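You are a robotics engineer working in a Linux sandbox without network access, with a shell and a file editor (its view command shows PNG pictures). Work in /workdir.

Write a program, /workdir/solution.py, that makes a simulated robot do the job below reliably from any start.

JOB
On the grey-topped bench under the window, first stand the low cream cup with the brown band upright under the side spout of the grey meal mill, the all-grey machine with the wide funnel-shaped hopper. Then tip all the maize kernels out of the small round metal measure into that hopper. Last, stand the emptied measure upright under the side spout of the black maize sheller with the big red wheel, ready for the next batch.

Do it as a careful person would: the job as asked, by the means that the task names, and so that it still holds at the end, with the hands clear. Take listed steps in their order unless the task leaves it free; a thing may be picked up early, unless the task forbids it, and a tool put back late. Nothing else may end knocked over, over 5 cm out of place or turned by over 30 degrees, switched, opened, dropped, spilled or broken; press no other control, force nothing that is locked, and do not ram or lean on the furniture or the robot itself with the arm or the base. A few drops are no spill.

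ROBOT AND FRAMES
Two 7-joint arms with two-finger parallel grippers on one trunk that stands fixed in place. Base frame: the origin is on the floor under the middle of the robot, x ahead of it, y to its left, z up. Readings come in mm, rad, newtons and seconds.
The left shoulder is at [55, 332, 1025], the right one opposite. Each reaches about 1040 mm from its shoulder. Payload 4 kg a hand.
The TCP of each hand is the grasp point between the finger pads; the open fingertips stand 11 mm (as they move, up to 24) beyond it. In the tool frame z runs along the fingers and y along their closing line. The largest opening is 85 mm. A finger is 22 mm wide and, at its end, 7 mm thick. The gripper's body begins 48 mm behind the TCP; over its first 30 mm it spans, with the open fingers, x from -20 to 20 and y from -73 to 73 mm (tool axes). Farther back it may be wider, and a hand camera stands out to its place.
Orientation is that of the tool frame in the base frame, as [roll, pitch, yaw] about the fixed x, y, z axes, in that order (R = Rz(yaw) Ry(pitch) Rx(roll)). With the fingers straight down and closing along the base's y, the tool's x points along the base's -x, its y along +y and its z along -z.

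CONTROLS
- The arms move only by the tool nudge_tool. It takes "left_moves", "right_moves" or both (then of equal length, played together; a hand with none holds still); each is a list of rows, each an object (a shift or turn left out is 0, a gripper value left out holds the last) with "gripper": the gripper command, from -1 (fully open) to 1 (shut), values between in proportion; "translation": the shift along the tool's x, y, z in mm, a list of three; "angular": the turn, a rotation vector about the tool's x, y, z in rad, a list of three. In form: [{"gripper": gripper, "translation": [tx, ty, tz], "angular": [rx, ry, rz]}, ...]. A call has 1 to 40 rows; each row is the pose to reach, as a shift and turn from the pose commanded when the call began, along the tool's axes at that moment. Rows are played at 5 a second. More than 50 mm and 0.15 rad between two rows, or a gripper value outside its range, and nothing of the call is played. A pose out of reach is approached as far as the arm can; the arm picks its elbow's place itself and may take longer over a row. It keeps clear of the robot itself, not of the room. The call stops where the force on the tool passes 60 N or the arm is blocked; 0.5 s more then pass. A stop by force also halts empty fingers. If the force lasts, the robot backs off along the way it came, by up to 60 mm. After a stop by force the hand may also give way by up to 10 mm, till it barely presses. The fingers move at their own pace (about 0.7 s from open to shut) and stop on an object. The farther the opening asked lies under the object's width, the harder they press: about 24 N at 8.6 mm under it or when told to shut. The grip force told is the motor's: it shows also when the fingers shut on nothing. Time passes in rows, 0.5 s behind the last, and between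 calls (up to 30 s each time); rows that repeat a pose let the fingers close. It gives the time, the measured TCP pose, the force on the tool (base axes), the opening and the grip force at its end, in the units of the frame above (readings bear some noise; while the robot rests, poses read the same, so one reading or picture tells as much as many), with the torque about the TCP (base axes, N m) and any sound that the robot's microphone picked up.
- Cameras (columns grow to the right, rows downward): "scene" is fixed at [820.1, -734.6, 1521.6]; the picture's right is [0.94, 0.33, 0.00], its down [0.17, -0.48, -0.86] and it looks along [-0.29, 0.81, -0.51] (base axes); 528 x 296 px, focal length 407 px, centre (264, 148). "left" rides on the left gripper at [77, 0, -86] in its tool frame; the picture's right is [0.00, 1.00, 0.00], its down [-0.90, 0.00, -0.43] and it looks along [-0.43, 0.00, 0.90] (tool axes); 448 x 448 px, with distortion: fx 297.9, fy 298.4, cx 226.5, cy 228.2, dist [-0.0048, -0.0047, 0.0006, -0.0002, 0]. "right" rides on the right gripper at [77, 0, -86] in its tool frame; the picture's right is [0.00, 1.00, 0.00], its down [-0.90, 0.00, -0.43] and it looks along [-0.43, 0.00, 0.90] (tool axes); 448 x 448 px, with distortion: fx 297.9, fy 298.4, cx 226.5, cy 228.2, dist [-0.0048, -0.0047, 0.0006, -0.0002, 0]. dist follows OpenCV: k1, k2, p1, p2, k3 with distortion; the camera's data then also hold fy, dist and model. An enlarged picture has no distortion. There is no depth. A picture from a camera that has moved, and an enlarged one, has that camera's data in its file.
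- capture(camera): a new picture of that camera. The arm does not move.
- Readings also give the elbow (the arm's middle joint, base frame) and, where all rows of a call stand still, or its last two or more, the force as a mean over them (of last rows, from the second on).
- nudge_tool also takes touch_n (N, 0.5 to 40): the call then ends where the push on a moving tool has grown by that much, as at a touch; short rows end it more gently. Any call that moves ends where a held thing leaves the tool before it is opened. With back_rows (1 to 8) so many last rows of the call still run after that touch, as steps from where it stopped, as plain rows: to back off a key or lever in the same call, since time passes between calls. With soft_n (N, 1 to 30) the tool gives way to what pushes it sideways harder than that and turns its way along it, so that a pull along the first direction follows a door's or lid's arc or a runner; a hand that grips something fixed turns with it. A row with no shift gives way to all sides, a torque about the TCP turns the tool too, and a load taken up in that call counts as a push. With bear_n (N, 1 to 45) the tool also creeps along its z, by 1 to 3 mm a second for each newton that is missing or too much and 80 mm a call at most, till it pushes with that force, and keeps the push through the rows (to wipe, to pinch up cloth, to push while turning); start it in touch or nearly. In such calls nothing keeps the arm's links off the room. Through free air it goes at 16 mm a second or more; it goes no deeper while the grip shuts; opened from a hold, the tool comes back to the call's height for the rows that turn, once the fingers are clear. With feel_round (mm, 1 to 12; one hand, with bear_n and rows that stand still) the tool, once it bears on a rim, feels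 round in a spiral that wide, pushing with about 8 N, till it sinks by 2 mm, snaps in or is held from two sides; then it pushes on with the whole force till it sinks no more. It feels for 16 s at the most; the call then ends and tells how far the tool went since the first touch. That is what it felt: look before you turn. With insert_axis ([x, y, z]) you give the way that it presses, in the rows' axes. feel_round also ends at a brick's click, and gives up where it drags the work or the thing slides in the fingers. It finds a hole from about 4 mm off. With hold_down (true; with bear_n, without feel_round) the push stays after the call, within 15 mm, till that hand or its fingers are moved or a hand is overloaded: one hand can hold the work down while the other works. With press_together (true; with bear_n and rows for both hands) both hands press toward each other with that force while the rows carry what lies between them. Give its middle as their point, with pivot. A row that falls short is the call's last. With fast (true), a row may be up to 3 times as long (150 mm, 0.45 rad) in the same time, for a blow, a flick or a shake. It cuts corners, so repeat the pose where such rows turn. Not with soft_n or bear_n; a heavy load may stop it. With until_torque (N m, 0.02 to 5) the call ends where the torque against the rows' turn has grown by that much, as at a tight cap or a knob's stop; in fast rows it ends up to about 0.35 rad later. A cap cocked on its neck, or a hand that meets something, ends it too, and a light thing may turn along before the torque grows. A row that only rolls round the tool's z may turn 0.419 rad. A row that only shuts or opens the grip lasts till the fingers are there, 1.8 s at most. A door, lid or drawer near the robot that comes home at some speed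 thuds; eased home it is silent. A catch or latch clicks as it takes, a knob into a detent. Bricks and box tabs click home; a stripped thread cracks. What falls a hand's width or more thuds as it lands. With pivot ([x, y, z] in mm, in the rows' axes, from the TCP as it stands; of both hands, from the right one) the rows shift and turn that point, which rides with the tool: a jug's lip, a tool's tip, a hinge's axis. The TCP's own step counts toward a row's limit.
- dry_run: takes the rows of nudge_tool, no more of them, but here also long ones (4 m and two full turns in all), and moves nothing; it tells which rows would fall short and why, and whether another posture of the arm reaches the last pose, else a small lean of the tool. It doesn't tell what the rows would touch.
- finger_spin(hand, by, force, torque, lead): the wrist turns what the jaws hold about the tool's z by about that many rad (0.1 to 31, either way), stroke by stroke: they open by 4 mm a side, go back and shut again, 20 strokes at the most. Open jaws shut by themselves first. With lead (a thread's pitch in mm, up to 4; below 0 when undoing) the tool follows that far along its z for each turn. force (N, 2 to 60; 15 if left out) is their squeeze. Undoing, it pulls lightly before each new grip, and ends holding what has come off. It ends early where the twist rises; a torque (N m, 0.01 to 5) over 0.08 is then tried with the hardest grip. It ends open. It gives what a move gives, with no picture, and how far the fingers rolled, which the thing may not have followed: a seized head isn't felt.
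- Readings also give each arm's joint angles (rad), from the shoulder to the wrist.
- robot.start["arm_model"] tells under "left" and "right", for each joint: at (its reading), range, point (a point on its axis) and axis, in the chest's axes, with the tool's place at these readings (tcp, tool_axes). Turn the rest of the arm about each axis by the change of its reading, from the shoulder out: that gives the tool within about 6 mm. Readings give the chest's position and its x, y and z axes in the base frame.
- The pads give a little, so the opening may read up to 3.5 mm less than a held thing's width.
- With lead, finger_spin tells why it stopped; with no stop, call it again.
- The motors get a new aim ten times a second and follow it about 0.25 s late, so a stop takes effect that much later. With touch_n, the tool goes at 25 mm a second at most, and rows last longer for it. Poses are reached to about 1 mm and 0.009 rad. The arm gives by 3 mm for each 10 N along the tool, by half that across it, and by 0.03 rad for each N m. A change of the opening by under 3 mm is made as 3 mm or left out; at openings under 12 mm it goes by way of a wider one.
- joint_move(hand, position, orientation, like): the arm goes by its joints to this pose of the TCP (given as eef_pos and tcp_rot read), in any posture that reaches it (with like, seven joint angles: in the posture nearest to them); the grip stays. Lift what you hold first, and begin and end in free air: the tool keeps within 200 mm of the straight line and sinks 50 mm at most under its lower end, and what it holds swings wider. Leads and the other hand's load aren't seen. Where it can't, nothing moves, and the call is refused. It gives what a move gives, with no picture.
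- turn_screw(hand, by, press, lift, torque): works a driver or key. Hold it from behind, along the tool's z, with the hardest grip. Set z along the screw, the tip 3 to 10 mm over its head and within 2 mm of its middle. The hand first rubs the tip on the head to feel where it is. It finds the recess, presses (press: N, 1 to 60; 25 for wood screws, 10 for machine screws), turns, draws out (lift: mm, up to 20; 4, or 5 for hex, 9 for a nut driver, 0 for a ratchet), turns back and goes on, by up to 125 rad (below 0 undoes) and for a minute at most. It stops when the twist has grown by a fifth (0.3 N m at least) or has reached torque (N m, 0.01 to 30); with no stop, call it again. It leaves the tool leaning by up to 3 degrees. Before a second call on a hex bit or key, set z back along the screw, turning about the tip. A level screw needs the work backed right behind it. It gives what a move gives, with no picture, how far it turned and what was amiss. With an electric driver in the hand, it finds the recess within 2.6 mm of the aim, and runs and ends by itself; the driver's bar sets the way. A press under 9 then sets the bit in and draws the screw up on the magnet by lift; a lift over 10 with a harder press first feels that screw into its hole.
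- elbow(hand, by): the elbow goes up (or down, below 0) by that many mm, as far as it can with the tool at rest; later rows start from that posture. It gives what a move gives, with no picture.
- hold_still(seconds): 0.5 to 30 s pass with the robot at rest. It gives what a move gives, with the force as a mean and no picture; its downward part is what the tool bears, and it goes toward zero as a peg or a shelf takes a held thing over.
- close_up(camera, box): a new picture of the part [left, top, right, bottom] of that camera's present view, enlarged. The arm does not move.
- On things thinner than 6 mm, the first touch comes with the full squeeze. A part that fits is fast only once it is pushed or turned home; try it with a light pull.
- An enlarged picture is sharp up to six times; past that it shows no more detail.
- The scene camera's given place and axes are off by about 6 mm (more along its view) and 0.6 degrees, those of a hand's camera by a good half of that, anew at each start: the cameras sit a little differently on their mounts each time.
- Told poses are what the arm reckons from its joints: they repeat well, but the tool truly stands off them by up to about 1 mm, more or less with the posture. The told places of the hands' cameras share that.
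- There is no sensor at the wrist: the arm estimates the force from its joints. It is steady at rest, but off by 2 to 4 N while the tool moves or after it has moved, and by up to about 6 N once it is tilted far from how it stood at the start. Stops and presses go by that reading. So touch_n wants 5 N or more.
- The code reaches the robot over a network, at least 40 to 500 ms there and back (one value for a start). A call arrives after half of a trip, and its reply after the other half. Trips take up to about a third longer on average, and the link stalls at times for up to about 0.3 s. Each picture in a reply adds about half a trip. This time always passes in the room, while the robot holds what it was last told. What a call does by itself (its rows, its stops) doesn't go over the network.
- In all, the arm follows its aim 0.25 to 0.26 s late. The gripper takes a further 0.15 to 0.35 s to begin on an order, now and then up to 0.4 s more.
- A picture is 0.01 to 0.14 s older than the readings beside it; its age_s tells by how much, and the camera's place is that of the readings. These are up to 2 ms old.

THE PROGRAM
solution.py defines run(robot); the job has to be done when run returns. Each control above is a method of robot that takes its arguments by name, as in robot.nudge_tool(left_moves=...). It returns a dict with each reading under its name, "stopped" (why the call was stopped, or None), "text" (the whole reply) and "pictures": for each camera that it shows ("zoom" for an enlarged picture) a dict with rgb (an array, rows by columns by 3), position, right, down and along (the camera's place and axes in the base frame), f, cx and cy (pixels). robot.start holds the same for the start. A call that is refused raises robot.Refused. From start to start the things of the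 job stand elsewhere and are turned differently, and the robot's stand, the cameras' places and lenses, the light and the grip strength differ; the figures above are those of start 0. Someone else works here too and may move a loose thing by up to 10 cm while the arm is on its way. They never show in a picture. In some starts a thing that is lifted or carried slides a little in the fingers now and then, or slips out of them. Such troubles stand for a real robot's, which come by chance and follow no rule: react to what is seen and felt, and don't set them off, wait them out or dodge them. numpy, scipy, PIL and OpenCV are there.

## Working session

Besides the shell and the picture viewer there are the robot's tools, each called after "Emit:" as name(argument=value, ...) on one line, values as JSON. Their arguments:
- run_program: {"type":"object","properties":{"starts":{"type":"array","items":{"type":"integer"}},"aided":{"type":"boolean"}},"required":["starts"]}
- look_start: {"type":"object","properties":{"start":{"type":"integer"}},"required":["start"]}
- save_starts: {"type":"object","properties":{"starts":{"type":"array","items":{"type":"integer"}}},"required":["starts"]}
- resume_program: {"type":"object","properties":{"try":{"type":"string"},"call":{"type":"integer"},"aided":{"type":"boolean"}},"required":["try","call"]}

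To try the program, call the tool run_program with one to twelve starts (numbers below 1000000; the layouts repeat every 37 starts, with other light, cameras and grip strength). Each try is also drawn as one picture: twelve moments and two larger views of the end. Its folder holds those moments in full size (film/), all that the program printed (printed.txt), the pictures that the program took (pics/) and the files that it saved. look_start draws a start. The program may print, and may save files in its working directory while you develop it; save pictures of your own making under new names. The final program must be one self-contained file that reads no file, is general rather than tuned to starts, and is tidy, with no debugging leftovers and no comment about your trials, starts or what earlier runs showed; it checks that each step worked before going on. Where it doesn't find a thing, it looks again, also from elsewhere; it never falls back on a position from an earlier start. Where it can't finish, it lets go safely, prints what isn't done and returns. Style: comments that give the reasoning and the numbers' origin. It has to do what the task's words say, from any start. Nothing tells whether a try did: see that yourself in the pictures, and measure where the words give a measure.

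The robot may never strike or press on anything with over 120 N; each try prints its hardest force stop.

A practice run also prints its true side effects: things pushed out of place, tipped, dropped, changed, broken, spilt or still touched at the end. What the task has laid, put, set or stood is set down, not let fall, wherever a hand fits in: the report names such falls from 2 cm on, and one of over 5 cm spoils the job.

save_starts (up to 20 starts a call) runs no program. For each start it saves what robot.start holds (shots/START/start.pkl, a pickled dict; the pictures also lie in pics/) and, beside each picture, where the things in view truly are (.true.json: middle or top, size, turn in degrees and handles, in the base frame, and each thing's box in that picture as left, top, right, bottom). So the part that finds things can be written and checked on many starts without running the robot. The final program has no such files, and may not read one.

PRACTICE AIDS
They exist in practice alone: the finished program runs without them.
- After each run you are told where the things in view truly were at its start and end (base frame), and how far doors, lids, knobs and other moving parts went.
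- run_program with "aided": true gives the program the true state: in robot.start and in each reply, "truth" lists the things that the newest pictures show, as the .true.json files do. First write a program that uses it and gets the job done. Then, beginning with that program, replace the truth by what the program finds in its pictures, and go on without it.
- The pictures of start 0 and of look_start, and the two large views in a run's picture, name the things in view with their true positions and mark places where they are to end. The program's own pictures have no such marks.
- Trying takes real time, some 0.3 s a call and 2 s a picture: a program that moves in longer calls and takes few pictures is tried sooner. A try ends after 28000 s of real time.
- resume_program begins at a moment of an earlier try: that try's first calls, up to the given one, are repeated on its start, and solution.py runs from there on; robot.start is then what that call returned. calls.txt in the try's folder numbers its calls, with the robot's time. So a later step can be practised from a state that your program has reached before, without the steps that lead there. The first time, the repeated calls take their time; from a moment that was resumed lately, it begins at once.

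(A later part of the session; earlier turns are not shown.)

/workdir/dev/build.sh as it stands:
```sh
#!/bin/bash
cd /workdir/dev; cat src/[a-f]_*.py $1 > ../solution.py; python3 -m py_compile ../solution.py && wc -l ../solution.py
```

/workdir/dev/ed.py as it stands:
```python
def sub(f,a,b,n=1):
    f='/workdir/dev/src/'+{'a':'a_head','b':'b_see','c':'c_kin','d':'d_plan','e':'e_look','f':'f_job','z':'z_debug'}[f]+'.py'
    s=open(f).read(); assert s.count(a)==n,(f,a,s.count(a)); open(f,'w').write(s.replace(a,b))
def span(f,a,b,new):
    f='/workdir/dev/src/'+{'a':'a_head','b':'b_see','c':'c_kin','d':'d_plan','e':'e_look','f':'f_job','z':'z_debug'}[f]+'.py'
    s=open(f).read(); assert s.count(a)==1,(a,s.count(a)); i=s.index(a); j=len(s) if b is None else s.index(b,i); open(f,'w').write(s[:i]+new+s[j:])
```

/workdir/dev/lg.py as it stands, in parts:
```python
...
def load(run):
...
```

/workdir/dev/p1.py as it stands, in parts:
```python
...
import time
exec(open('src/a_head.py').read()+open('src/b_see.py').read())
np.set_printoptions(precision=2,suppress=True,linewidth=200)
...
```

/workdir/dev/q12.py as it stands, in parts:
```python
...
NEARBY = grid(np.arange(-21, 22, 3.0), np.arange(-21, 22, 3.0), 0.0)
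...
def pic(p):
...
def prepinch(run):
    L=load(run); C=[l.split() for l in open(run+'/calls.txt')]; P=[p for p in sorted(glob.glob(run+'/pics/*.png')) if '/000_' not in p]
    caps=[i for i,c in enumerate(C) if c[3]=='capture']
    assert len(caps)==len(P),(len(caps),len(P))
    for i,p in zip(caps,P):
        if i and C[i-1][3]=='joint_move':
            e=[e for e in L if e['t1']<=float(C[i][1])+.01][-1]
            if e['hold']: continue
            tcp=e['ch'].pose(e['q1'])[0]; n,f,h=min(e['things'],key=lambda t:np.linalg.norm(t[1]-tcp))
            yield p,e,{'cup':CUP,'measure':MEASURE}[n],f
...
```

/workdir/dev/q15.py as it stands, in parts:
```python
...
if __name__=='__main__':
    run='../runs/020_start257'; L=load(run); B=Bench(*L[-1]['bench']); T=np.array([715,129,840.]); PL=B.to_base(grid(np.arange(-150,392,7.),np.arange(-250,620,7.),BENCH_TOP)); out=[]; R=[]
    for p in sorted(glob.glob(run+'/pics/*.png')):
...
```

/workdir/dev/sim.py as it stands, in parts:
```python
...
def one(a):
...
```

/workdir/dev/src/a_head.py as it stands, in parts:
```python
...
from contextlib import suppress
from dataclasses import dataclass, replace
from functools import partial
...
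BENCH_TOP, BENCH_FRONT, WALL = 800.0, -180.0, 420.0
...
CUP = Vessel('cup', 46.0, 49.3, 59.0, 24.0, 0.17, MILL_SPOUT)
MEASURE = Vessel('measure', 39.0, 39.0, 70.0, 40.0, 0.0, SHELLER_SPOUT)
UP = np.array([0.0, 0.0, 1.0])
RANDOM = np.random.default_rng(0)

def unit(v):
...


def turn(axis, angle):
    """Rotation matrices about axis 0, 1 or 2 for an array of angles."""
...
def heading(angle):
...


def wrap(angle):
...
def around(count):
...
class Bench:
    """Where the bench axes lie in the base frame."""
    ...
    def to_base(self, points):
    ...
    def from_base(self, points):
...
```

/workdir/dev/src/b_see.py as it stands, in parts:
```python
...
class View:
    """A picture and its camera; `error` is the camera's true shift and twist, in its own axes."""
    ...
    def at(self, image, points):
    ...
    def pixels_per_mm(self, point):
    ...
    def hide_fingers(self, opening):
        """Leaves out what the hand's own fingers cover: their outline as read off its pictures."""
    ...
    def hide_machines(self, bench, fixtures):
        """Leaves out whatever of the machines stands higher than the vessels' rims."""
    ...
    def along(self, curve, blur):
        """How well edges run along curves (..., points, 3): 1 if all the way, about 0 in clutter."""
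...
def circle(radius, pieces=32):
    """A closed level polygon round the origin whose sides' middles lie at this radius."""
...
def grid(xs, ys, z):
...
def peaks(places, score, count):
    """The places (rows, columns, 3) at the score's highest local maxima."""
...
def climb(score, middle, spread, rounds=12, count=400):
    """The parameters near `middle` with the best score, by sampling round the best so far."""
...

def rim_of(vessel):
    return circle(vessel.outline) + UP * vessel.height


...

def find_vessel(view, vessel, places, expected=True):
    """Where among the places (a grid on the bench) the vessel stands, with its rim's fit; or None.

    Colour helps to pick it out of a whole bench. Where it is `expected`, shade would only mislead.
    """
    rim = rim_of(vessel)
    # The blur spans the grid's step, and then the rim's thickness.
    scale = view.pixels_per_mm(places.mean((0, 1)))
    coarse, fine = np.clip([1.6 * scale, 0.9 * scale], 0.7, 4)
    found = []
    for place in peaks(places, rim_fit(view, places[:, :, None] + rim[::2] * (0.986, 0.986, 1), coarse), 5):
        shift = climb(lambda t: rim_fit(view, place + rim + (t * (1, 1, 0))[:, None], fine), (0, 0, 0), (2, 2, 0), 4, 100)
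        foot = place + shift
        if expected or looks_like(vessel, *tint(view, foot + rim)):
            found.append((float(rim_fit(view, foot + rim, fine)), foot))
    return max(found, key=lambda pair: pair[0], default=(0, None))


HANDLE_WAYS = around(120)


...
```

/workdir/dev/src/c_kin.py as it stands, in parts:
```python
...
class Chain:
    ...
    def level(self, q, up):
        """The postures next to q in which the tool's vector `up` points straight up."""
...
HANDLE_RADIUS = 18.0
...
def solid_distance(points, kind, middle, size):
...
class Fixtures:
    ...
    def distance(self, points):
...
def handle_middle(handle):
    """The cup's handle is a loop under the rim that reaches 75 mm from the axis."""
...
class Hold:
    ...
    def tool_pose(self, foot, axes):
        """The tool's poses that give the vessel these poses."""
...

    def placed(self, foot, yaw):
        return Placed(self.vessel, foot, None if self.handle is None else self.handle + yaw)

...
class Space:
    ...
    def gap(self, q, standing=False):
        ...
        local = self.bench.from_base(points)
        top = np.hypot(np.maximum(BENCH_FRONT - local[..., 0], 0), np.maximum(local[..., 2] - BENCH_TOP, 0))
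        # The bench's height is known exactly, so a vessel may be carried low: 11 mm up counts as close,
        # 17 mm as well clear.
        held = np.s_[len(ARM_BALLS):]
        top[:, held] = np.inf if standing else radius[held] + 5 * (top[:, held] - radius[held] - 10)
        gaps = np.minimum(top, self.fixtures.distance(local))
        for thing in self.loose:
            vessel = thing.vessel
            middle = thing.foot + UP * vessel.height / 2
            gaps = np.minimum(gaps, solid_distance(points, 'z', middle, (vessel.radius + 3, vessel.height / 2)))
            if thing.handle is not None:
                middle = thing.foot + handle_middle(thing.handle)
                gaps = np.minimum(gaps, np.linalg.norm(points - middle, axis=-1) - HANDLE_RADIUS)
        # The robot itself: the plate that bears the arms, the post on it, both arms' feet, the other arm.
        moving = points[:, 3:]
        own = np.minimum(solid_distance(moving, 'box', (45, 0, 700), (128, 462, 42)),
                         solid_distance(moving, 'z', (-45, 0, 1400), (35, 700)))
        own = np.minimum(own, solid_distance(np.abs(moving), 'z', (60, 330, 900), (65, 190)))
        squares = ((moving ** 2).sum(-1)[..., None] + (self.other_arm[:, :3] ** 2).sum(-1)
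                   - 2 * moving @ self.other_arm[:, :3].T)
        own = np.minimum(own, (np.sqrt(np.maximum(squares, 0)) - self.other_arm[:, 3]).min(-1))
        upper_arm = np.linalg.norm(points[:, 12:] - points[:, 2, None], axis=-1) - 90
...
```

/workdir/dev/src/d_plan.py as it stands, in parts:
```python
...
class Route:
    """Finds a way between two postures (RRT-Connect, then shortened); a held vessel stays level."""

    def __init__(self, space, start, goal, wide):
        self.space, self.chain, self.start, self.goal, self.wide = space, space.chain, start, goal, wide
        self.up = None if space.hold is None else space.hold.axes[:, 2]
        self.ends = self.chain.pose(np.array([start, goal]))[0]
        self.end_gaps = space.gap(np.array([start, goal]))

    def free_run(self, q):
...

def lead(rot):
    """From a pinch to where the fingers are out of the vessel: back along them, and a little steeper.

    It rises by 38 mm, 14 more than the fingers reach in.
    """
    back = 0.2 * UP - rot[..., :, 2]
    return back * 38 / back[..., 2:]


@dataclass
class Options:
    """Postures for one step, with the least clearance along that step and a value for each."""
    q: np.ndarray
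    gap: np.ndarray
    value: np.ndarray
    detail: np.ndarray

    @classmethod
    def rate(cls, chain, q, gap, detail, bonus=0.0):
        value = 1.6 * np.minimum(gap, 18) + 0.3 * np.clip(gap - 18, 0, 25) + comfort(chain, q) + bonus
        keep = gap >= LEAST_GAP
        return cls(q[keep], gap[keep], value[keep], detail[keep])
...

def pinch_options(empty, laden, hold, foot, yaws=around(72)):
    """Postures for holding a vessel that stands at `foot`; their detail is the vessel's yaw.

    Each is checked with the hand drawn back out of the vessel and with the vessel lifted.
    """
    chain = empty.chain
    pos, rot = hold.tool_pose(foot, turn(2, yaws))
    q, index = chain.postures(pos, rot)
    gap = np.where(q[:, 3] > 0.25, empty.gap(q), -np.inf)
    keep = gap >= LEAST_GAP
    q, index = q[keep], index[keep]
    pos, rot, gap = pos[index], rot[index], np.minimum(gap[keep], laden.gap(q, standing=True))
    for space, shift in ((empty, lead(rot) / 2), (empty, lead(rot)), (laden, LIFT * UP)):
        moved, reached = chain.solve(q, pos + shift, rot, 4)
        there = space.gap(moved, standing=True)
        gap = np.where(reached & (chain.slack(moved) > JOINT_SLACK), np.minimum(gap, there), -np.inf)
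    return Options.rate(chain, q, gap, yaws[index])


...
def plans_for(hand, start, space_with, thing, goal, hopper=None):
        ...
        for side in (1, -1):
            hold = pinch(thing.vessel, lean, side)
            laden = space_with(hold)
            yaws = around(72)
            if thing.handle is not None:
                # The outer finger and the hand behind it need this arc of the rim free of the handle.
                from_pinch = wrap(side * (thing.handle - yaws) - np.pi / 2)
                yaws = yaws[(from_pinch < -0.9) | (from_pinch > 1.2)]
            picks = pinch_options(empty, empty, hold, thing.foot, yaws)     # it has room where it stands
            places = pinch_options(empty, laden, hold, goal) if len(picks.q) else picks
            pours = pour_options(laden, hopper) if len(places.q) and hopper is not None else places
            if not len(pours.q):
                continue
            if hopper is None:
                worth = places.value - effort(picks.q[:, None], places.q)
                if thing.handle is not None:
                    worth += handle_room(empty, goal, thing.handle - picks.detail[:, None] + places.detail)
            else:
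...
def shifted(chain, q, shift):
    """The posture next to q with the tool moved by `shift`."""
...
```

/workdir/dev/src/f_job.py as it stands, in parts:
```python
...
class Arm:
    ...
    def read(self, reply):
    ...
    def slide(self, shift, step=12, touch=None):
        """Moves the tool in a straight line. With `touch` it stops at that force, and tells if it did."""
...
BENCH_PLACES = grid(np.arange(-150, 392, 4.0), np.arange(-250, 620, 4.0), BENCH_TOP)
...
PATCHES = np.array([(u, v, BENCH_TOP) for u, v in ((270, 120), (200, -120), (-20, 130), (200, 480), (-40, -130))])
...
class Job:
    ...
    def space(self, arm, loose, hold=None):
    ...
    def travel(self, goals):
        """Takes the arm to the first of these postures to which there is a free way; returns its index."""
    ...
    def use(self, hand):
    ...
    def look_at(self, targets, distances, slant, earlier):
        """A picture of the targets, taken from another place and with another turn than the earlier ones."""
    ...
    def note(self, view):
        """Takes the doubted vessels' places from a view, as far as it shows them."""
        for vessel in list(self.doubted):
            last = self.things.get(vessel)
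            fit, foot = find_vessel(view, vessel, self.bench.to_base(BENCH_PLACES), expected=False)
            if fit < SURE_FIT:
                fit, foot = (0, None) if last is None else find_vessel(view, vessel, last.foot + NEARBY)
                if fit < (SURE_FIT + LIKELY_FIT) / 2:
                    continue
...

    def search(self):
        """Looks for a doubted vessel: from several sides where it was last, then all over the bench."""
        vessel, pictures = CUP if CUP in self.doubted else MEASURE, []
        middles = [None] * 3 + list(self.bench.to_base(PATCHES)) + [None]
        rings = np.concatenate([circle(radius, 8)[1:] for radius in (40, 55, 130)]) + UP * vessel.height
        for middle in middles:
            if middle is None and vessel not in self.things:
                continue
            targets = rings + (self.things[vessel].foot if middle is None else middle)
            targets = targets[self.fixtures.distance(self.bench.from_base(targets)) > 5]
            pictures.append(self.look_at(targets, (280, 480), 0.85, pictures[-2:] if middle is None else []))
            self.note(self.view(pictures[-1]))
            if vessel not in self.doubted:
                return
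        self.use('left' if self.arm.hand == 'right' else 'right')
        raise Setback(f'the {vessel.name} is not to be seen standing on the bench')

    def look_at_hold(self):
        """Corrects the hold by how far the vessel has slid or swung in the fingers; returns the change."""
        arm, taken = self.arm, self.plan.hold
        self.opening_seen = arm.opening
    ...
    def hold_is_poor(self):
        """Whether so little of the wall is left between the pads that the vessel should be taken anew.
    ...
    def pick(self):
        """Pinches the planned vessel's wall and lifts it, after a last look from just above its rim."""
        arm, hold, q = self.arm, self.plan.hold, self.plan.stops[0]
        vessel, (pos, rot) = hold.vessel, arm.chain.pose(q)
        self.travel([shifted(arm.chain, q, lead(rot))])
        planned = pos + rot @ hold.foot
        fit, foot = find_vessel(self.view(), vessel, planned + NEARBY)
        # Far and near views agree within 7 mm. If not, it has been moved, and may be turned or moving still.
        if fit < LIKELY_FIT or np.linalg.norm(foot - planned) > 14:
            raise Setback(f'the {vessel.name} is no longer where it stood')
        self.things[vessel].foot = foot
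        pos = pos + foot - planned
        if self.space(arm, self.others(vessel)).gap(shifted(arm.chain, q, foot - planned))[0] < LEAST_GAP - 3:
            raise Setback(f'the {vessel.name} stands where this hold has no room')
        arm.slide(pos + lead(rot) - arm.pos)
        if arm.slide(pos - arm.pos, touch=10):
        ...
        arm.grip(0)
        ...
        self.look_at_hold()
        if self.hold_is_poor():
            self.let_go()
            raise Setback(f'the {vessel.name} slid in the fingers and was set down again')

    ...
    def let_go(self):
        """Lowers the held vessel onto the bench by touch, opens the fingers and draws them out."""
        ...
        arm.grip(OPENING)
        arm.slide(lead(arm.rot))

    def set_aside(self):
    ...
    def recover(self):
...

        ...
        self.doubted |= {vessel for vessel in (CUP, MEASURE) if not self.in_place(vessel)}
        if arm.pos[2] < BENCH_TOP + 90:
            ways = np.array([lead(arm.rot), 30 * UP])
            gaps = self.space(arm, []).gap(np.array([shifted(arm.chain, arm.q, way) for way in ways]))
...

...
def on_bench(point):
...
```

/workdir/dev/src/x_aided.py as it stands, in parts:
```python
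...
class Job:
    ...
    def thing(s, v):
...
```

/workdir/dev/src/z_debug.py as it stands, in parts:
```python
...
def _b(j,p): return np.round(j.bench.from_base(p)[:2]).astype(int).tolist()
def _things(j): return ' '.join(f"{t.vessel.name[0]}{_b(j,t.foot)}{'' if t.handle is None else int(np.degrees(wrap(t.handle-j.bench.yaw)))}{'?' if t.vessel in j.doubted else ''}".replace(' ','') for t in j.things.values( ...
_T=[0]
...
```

View /workdir/dev/m.png

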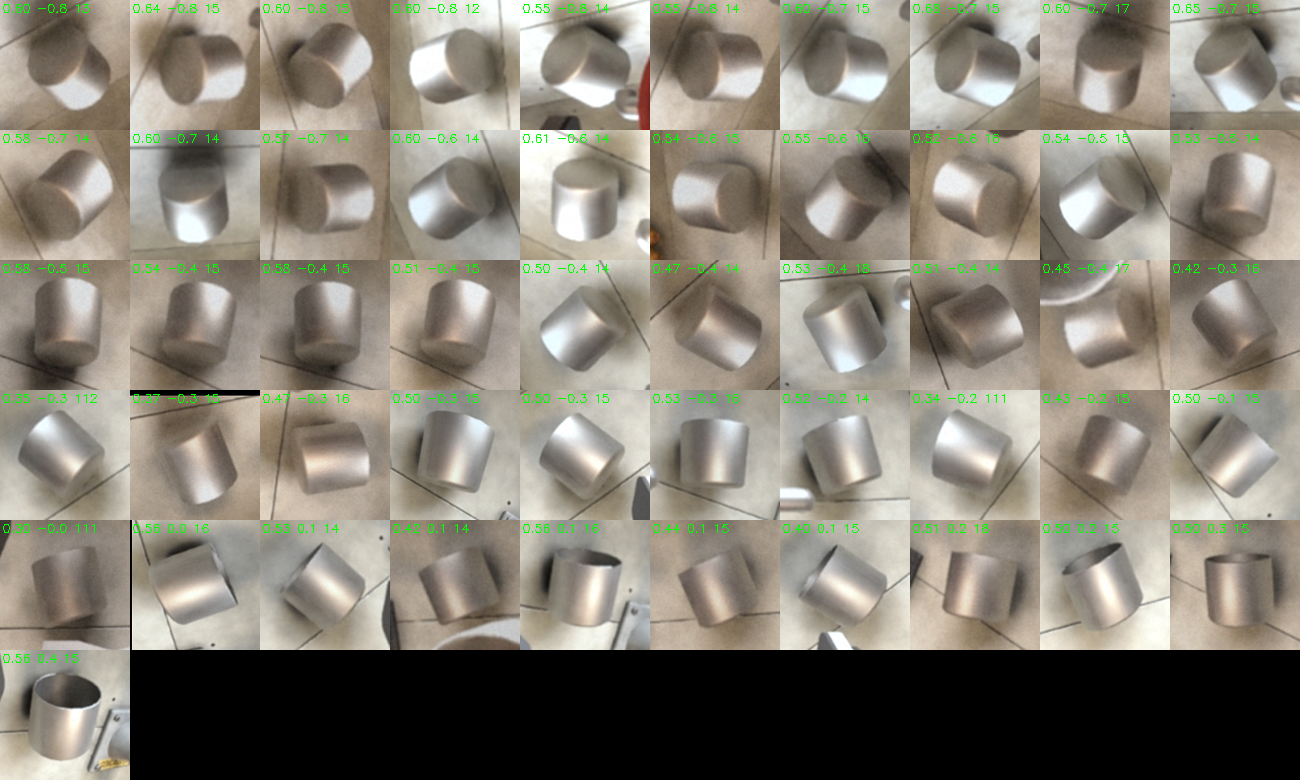

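```bash
cd /workdir/dev; python3 - <<'E'
from ed import *
sub('a',"from dataclasses import dataclass, replace","from dataclasses import dataclass, field, replace")
span('a',"@dataclass\nclass Placed:",None,'''@dataclass
class Placed:
    """A vessel on the bench: the middle of its base, where its handle points, and its axes."""
    vessel: Vessel
    foot: np.ndarray
    handle: float = None
    axes: np.ndarray = field(default_factory=LEVEL.copy)

    @property
    def upright(self):
        return self.axes[2, 2] > 0.9
''')
sub('a',"UP = np.array([0.0, 0.0, 1.0])\n","UP, LEVEL = np.array([0.0, 0.0, 1.0]), np.eye(3)\n")
# seeing
sub('b',"def find_vessel(view, vessel, places, expected=True):","def find_vessel(view, vessel, places, axes=LEVEL, expected=True):")
sub('b',"""    rim = rim_of(vessel)
    # The blur""","""    rim, rough_rim = rim_of(vessel) @ axes.T, rim_of(vessel, 16) @ axes.T
    # The blur""")
sub('b',"places[:, :, None] + rim[::2] * (0.986, 0.986, 1)","places[:, :, None] + rough_rim")
sub('b',"""def rim_of(vessel):
    return circle(vessel.outline) + UP""","""def rim_of(vessel, pieces=32):
    return circle(vessel.outline, pieces) + UP""")
sub('b',"""HANDLE_WAYS = around(120)
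""",'''def lying_outline(eye, poses):
    """The edges (poses, 5, 9, 3) that a measure on its side shows; a pose is its middle's x, y and its heading.

    They are the two halves of its near end, the upper half of its far end, and its two flanks.
    """
    middle = np.c_[poses[:, :2], np.full(len(poses), BENCH_TOP + MEASURE.foot)]
    axis, sight = heading(poses[:, 2]), eye - middle
    axis *= np.where((sight * axis).sum(1, keepdims=True) < 0, -1, 1)
    side = np.cross(axis, sight)
    flank = np.arccos(np.minimum(MEASURE.foot / np.linalg.norm(side, axis=1, keepdims=True), 1))
    frame = np.stack([np.cross(unit(side), axis), unit(side), axis], 1)
    run, end = np.linspace(-1, 1, 9), np.ones(9)
    angles = np.stack([flank * run, np.pi + (np.pi - flank) * run, flank * run, flank * end, -flank * end], 1)
    heights = np.array([end, end, -end, run, run])[..., None] * MEASURE.height / 2
    return middle[:, None, None] + (MEASURE.foot * heading(angles) + heights * UP) @ frame[:, None]


def find_fallen(views, places):
    """The measure lying on its side among the places, or None.

    Grey on grey, it fits no better in one view than clutter does, but clutter doesn't fit in several.
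    """
    def fit(poses, width):
        total = shown = 0
        for view in views:
            outline = lying_outline(view.eye, poses)
            blur = np.clip(width * view.pixels_per_mm(places.mean((0, 1))), 0.7, 4)
            total += view.along(outline, blur).mean(1)
            shown += view.at(view.clear, outline[:, :, 4]).mean(1)
        return total / np.maximum(shown, 2.5)

    ways, flat = around(32)[:16], places.reshape(-1, 3)[:, :2]
    fits = np.array([fit(np.c_[flat, np.full(len(flat), way)], 2.5) for way in ways])
    poses = np.c_[flat, ways[fits.argmax(0)]].reshape(places.shape)
    poses = np.array([climb(partial(fit, width=0.9), pose, (3, 3, 0.1), 6, 150)
                      for pose in peaks(poses, fits.max(0).reshape(places.shape[:2]), 5)])
    fits = fit(poses, 0.9)
    if fits.max() < 0.36:
        return None
    x, y, way = poses[fits.argmax()]
    middle = np.array([x, y, BENCH_TOP + MEASURE.foot])
    ends = [turn(2, angle) @ turn(1, np.pi / 2) for angle in (way, way + np.pi)]
    axes = min(ends, key=lambda axes: end_brightness(views, middle + axes[:, 2] * MEASURE.height / 2, axes))
    return Placed(MEASURE, middle - axes[:, 2] * MEASURE.height / 2, axes=axes)


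def end_brightness(views, middle, axes):
    """How much brighter than the bench one end of a lying measure is; the open end is the darker one."""
    face = middle + np.r_[circle(14, 8), circle(26, 16)] @ axes.T
    bench = middle + circle(110) - MEASURE.foot * UP
    seen = [np.median(view.at(view.colour[..., 0], face)) - np.median(view.at(view.colour[..., 0], bench))
            for view in views if unit(view.eye - middle) @ axes[:, 2] > 0.2 and view.at(view.clear, face).min() > 0.9]
    return np.mean(seen) if seen else -0.5


HANDLE_WAYS = around(120)
''')
# kinematics
sub('c','''    def placed(self, foot, yaw):''','''    def lead(self):
        """From the pinch to where the fingers are out of the vessel, in tool axes.

        That is back along them, a little steeper, and 38 mm along the vessel's axis: they reach in by 24.
        """
        back = 0.2 * self.axes[:, 2] - (0, 0, 1)
        return back * 38 / (back @ self.axes[:, 2])

    def placed(self, foot, yaw):''')
sub('c',"""            vessel = thing.vessel
            middle = thing.foot + UP * vessel.height / 2
            gaps = np.minimum(gaps, solid_distance(points, 'z', middle, (vessel.radius + 3, vessel.height / 2)))
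""","""            half, about = thing.vessel.height / 2, (points - thing.foot) @ thing.axes
            gaps = np.minimum(gaps, solid_distance(about, 'z', half * UP, (thing.vessel.radius + 3, half)))
""")
sub('c',"""                middle = thing.foot + handle_middle(thing.handle)
                gaps = np.minimum(gaps, np.linalg.norm(points - middle, axis=-1) - HANDLE_RADIUS)
""","""                gaps = np.minimum(gaps, np.linalg.norm(about - handle_middle(thing.handle), axis=-1) - HANDLE_RADIUS)
""")
# planning
span('d',"def lead(rot):","@dataclass\nclass Options","")
sub('d',"a held vessel stays level.\"\"\"","an upright vessel stays so.\"\"\"")
sub('d',"""        self.up = None if space.hold is None else space.hold.axes[:, 2]
        self.ends = self.chain.pose(np.array([start, goal]))[0]
""","""        self.ends, rots = self.chain.pose(np.array([start, goal]))
        upright = space.hold is not None and rots[0, 2] @ space.hold.axes[:, 2] > 0.9
        self.up = space.hold.axes[:, 2] if upright else None
""")
sub('d','''def pinch_options(empty, laden, hold, foot, yaws=around(72)):
    """Postures for holding a vessel that stands at `foot`; their detail is the vessel's yaw.
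''','''def pinch_options(empty, laden, hold, foot, axes=LEVEL, yaws=around(72)):
    """Postures for holding a vessel that rests at `foot`; their detail is its yaw about its own axis.
''')
sub('d',"hold.tool_pose(foot, turn(2, yaws))","hold.tool_pose(foot, axes @ turn(2, yaws))")
sub('d',"((empty, lead(rot) / 2), (empty, lead(rot)), (laden","((empty, rot @ hold.lead() / 2), (empty, rot @ hold.lead()), (laden")
sub('d',"            picks = pinch_options(empty, empty, hold, thing.foot, yaws)     # it has room where it stands\n",
"""            # Only the arm needs room here, however close to something the vessel may stand.
            picks = pinch_options(empty, empty, hold, thing.foot, thing.axes, yaws)
""")
# job
span('f',"        vessel, pictures = CUP if CUP in self.doubted","        self.use('left' if",'''        vessel, pictures = CUP if CUP in self.doubted else MEASURE, []
        middles = [None] * 3 + list(self.bench.to_base(PATCHES)) + [None]
        rings = np.concatenate([circle(radius, 8)[1:] for radius in (40, 55, 130)]) + UP * vessel.height
        for middle in middles:
            if middle is None and vessel not in self.things:
                continue
            targets = rings + (on_bench(self.things[vessel].foot) if middle is None else middle)
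            targets = targets[self.fixtures.distance(self.bench.from_base(targets)) > 5]
            pictures.append(self.look_at(targets, (280, 480), 0.85, pictures[-2:] if middle is None else []))
            self.note(self.view(pictures[-1]))
            # Once it is empty, the measure may have fallen over without harm.
            if self.doubted == {MEASURE} and self.poured and len(pictures) % 3 == 0:
                places = self.bench.to_base(BENCH_PLACES[::2, ::2])
                if fallen := find_fallen([self.view(picture) for picture in pictures], places):
                    self.things[MEASURE], self.doubted = fallen, set()
            if vessel not in self.doubted:
                return
''')
sub('f',"is not to be seen standing on the bench","is not to be seen on the bench")
sub('f',"find_vessel(view, vessel, last.foot + NEARBY)","find_vessel(view, vessel, on_bench(last.foot) + NEARBY)")
span('f',"        arm, hold, q = self.arm, self.plan.hold, self.plan.stops[0]","        # Far and near",'''        arm, hold, q = self.arm, self.plan.hold, self.plan.stops[0]
        vessel, thing, (pos, rot) = hold.vessel, self.things[hold.vessel], arm.chain.pose(q)
        self.travel([shifted(arm.chain, q, rot @ hold.lead())])
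        planned = pos + rot @ hold.foot
        fit, foot = find_vessel(self.view(), vessel, planned + NEARBY, thing.axes)
''')
sub('f',"""        self.things[vessel].foot = foot
        pos = pos + foot - planned""","""        thing.foot, pos = foot, pos + foot - planned""")
sub('f',"arm.slide(pos + lead(rot) - arm.pos)","arm.slide(pos + rot @ hold.lead() - arm.pos)")
sub('f',"""        if self.hold_is_poor():
            self.let_go()""","""        if thing.upright and self.hold_is_poor():
            self.let_go()""")
sub('f',"        arm.slide(lead(arm.rot))\n","        arm.slide(arm.rot @ self.plan.hold.lead())\n")
sub('f',"""        if arm.pos[2] < BENCH_TOP + 90:
            ways = np.array([lead(arm.rot), 30 * UP])""","""        if self.plan is not None and arm.pos[2] < BENCH_TOP + 90:
            ways = np.array([arm.rot @ self.plan.hold.lead(), 30 * UP])""")
sub('z',"""{'?' if t.vessel""","""{'' if t.upright else 'L%d'%np.degrees(wrap(np.arctan2(*t.axes[1::-1,2])-j.bench.yaw))}{'?' if t.vessel""")
E
./build.sh src/z_debug.py; python3 sim.py 4 28; cat > q16.py <<'E'
from q12 import *
import env
run='../runs/020_start257'; L=load(run); B=Bench(*L[-1]['bench']); T=np.array([715,129,840.]); PL=B.to_base(grid(np.arange(-150,392,8.),np.arange(-250,620,8.),BENCH_TOP))
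src=open('src/b_see.py').read(); src=src[src.index('def find_fallen'):src.index('HANDLE_WAYS = ')].replace("    if fits.max() < 0.36:","    INFO[:]=[fits,poses]\n    if 0:"); INFO=[]; exec(src)
Vs=[]
for p in sorted(glob.glob(run+'/pics/*.png')):
    if int(os.path.basename(p).split('_')[0])<120 or 'scene' in p: continue
    V=View(pic(p)); V.hide_fingers(85); V.hide_machines(B,FX); Vs.append(V)
for k in range(0,60,3):
    vs=Vs[k:k+3]; t=time.time(); r=find_fallen(vs,PL); f,P=INFO; ok=np.linalg.norm(P[:,:2]-T[:2],axis=1)<20
    ends=[turn(2,a)@turn(1,np.pi/2) for a in(.26,.26+np.pi)]
    print(k,'vis',np.round(sum(V.at(V.clear,T+circle(45)).mean() for V in vs),1),'true',f[ok].max(initial=0).round(2),'false',f[~ok].max().round(2),(r.foot+35*r.axes[:,2]-T)[:2].round(),r.axes[:2,2],np.round([end_brightness(vs,T+35*a[:,2],a) for a in ends],2),f'{time.time()-t:.0f}s')
E
python3 q16.py
```

```text
1588 ../solution.py
4  cpu12 T177 z[38, 367] r 57 45; meas r 63 66
28  cpu12 T193 z[130, 367] l 49 35; meas l 56 58
0 vis 3.0 true 0.52 false 0.34 [1. 1.] [-0.97 -0.25] [-0.5 -0.6] 2s
3 vis 2.2 true 0.38 false 0.32 [-0.  3.] [0.97 0.25] [-0.5 -0.5] 2s
6 vis 1.3 true 0.27 false 0.28 [-213. -372.] [-0.03 -1.  ] [-0.5  -0.52] 2s
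9 vis 2.9 true 0.38 false 0.39 [212. 222.] [0.99 0.12] [-0.5  -0.53] 2s
12 vis 3.0 true 0.42 false 0.26 [-1. -2.] [-0.96 -0.27] [-0.5  -0.56] 2s
15 vis 1.6 true 0.33 false 0.23 [ 0. -3.] [-0.97 -0.23] [-0.5  -0.61] 2s
18 vis 2.0 true 0.46 false 0.34 [ 4. -1.] [-0.97 -0.24] [-0.5  -0.64] 2s
21 vis 2.7 true 0.52 false 0.29 [-0.  2.] [-0.97 -0.25] [-0.46 -0.5 ] 2s
24 vis 1.5 true 0.31 false 0.18 [-2.  2.] [0.96 0.27] [-0.5 -0.5] 2s
27 vis 2.0 true 0.41 false 0.29 [5. 0.] [-0.97 -0.23] [-0.5  -0.65] 2s
30 vis 3.0 true 0.46 false 0.37 [-1. -4.] [-0.97 -0.26] [-0.5  -0.55] 2s
33 vis 1.2 true 0.27 false 0.29 [210. 220.] [1.   0.09] [-0.5  -0.57] 2s
36 vis 2.0 true 0.49 false 0.3 [ 2. -2.] [-0.97 -0.25] [-0.5  -0.57] 2s
39 vis 3.0 true 0.42 false 0.35 [1. 2.] [-0.97 -0.26] [-0.5  -0.62] 2s
42 vis 2.2 true 0.37 false 0.27 [4. 0.] [-0.96 -0.27] [-0.5  -0.59] 2s
45 vis 2.4 true 0.45 false 0.36 [0. 1.] [-0.96 -0.28] [-0.5  -0.66] 2s
48 vis 3.0 true 0.43 false 0.33 [-1. -3.] [-0.97 -0.25] [-0.5  -0.56] 2s
51 vis 1.5 true 0.24 false 0.2 [ 0. -2.] [-0.97 -0.24] [-0.5  -0.61] 2s
54 vis 1.3 true 0.28 false 0.28 [-98. 189.] [-0.19  0.98] [-0.5  -0.67] 2s
57 vis 1.9 true 0.27 false 0.22 [ 3. -3.] [0.98 0.2 ] [-0.5 -0.5] 2s
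```

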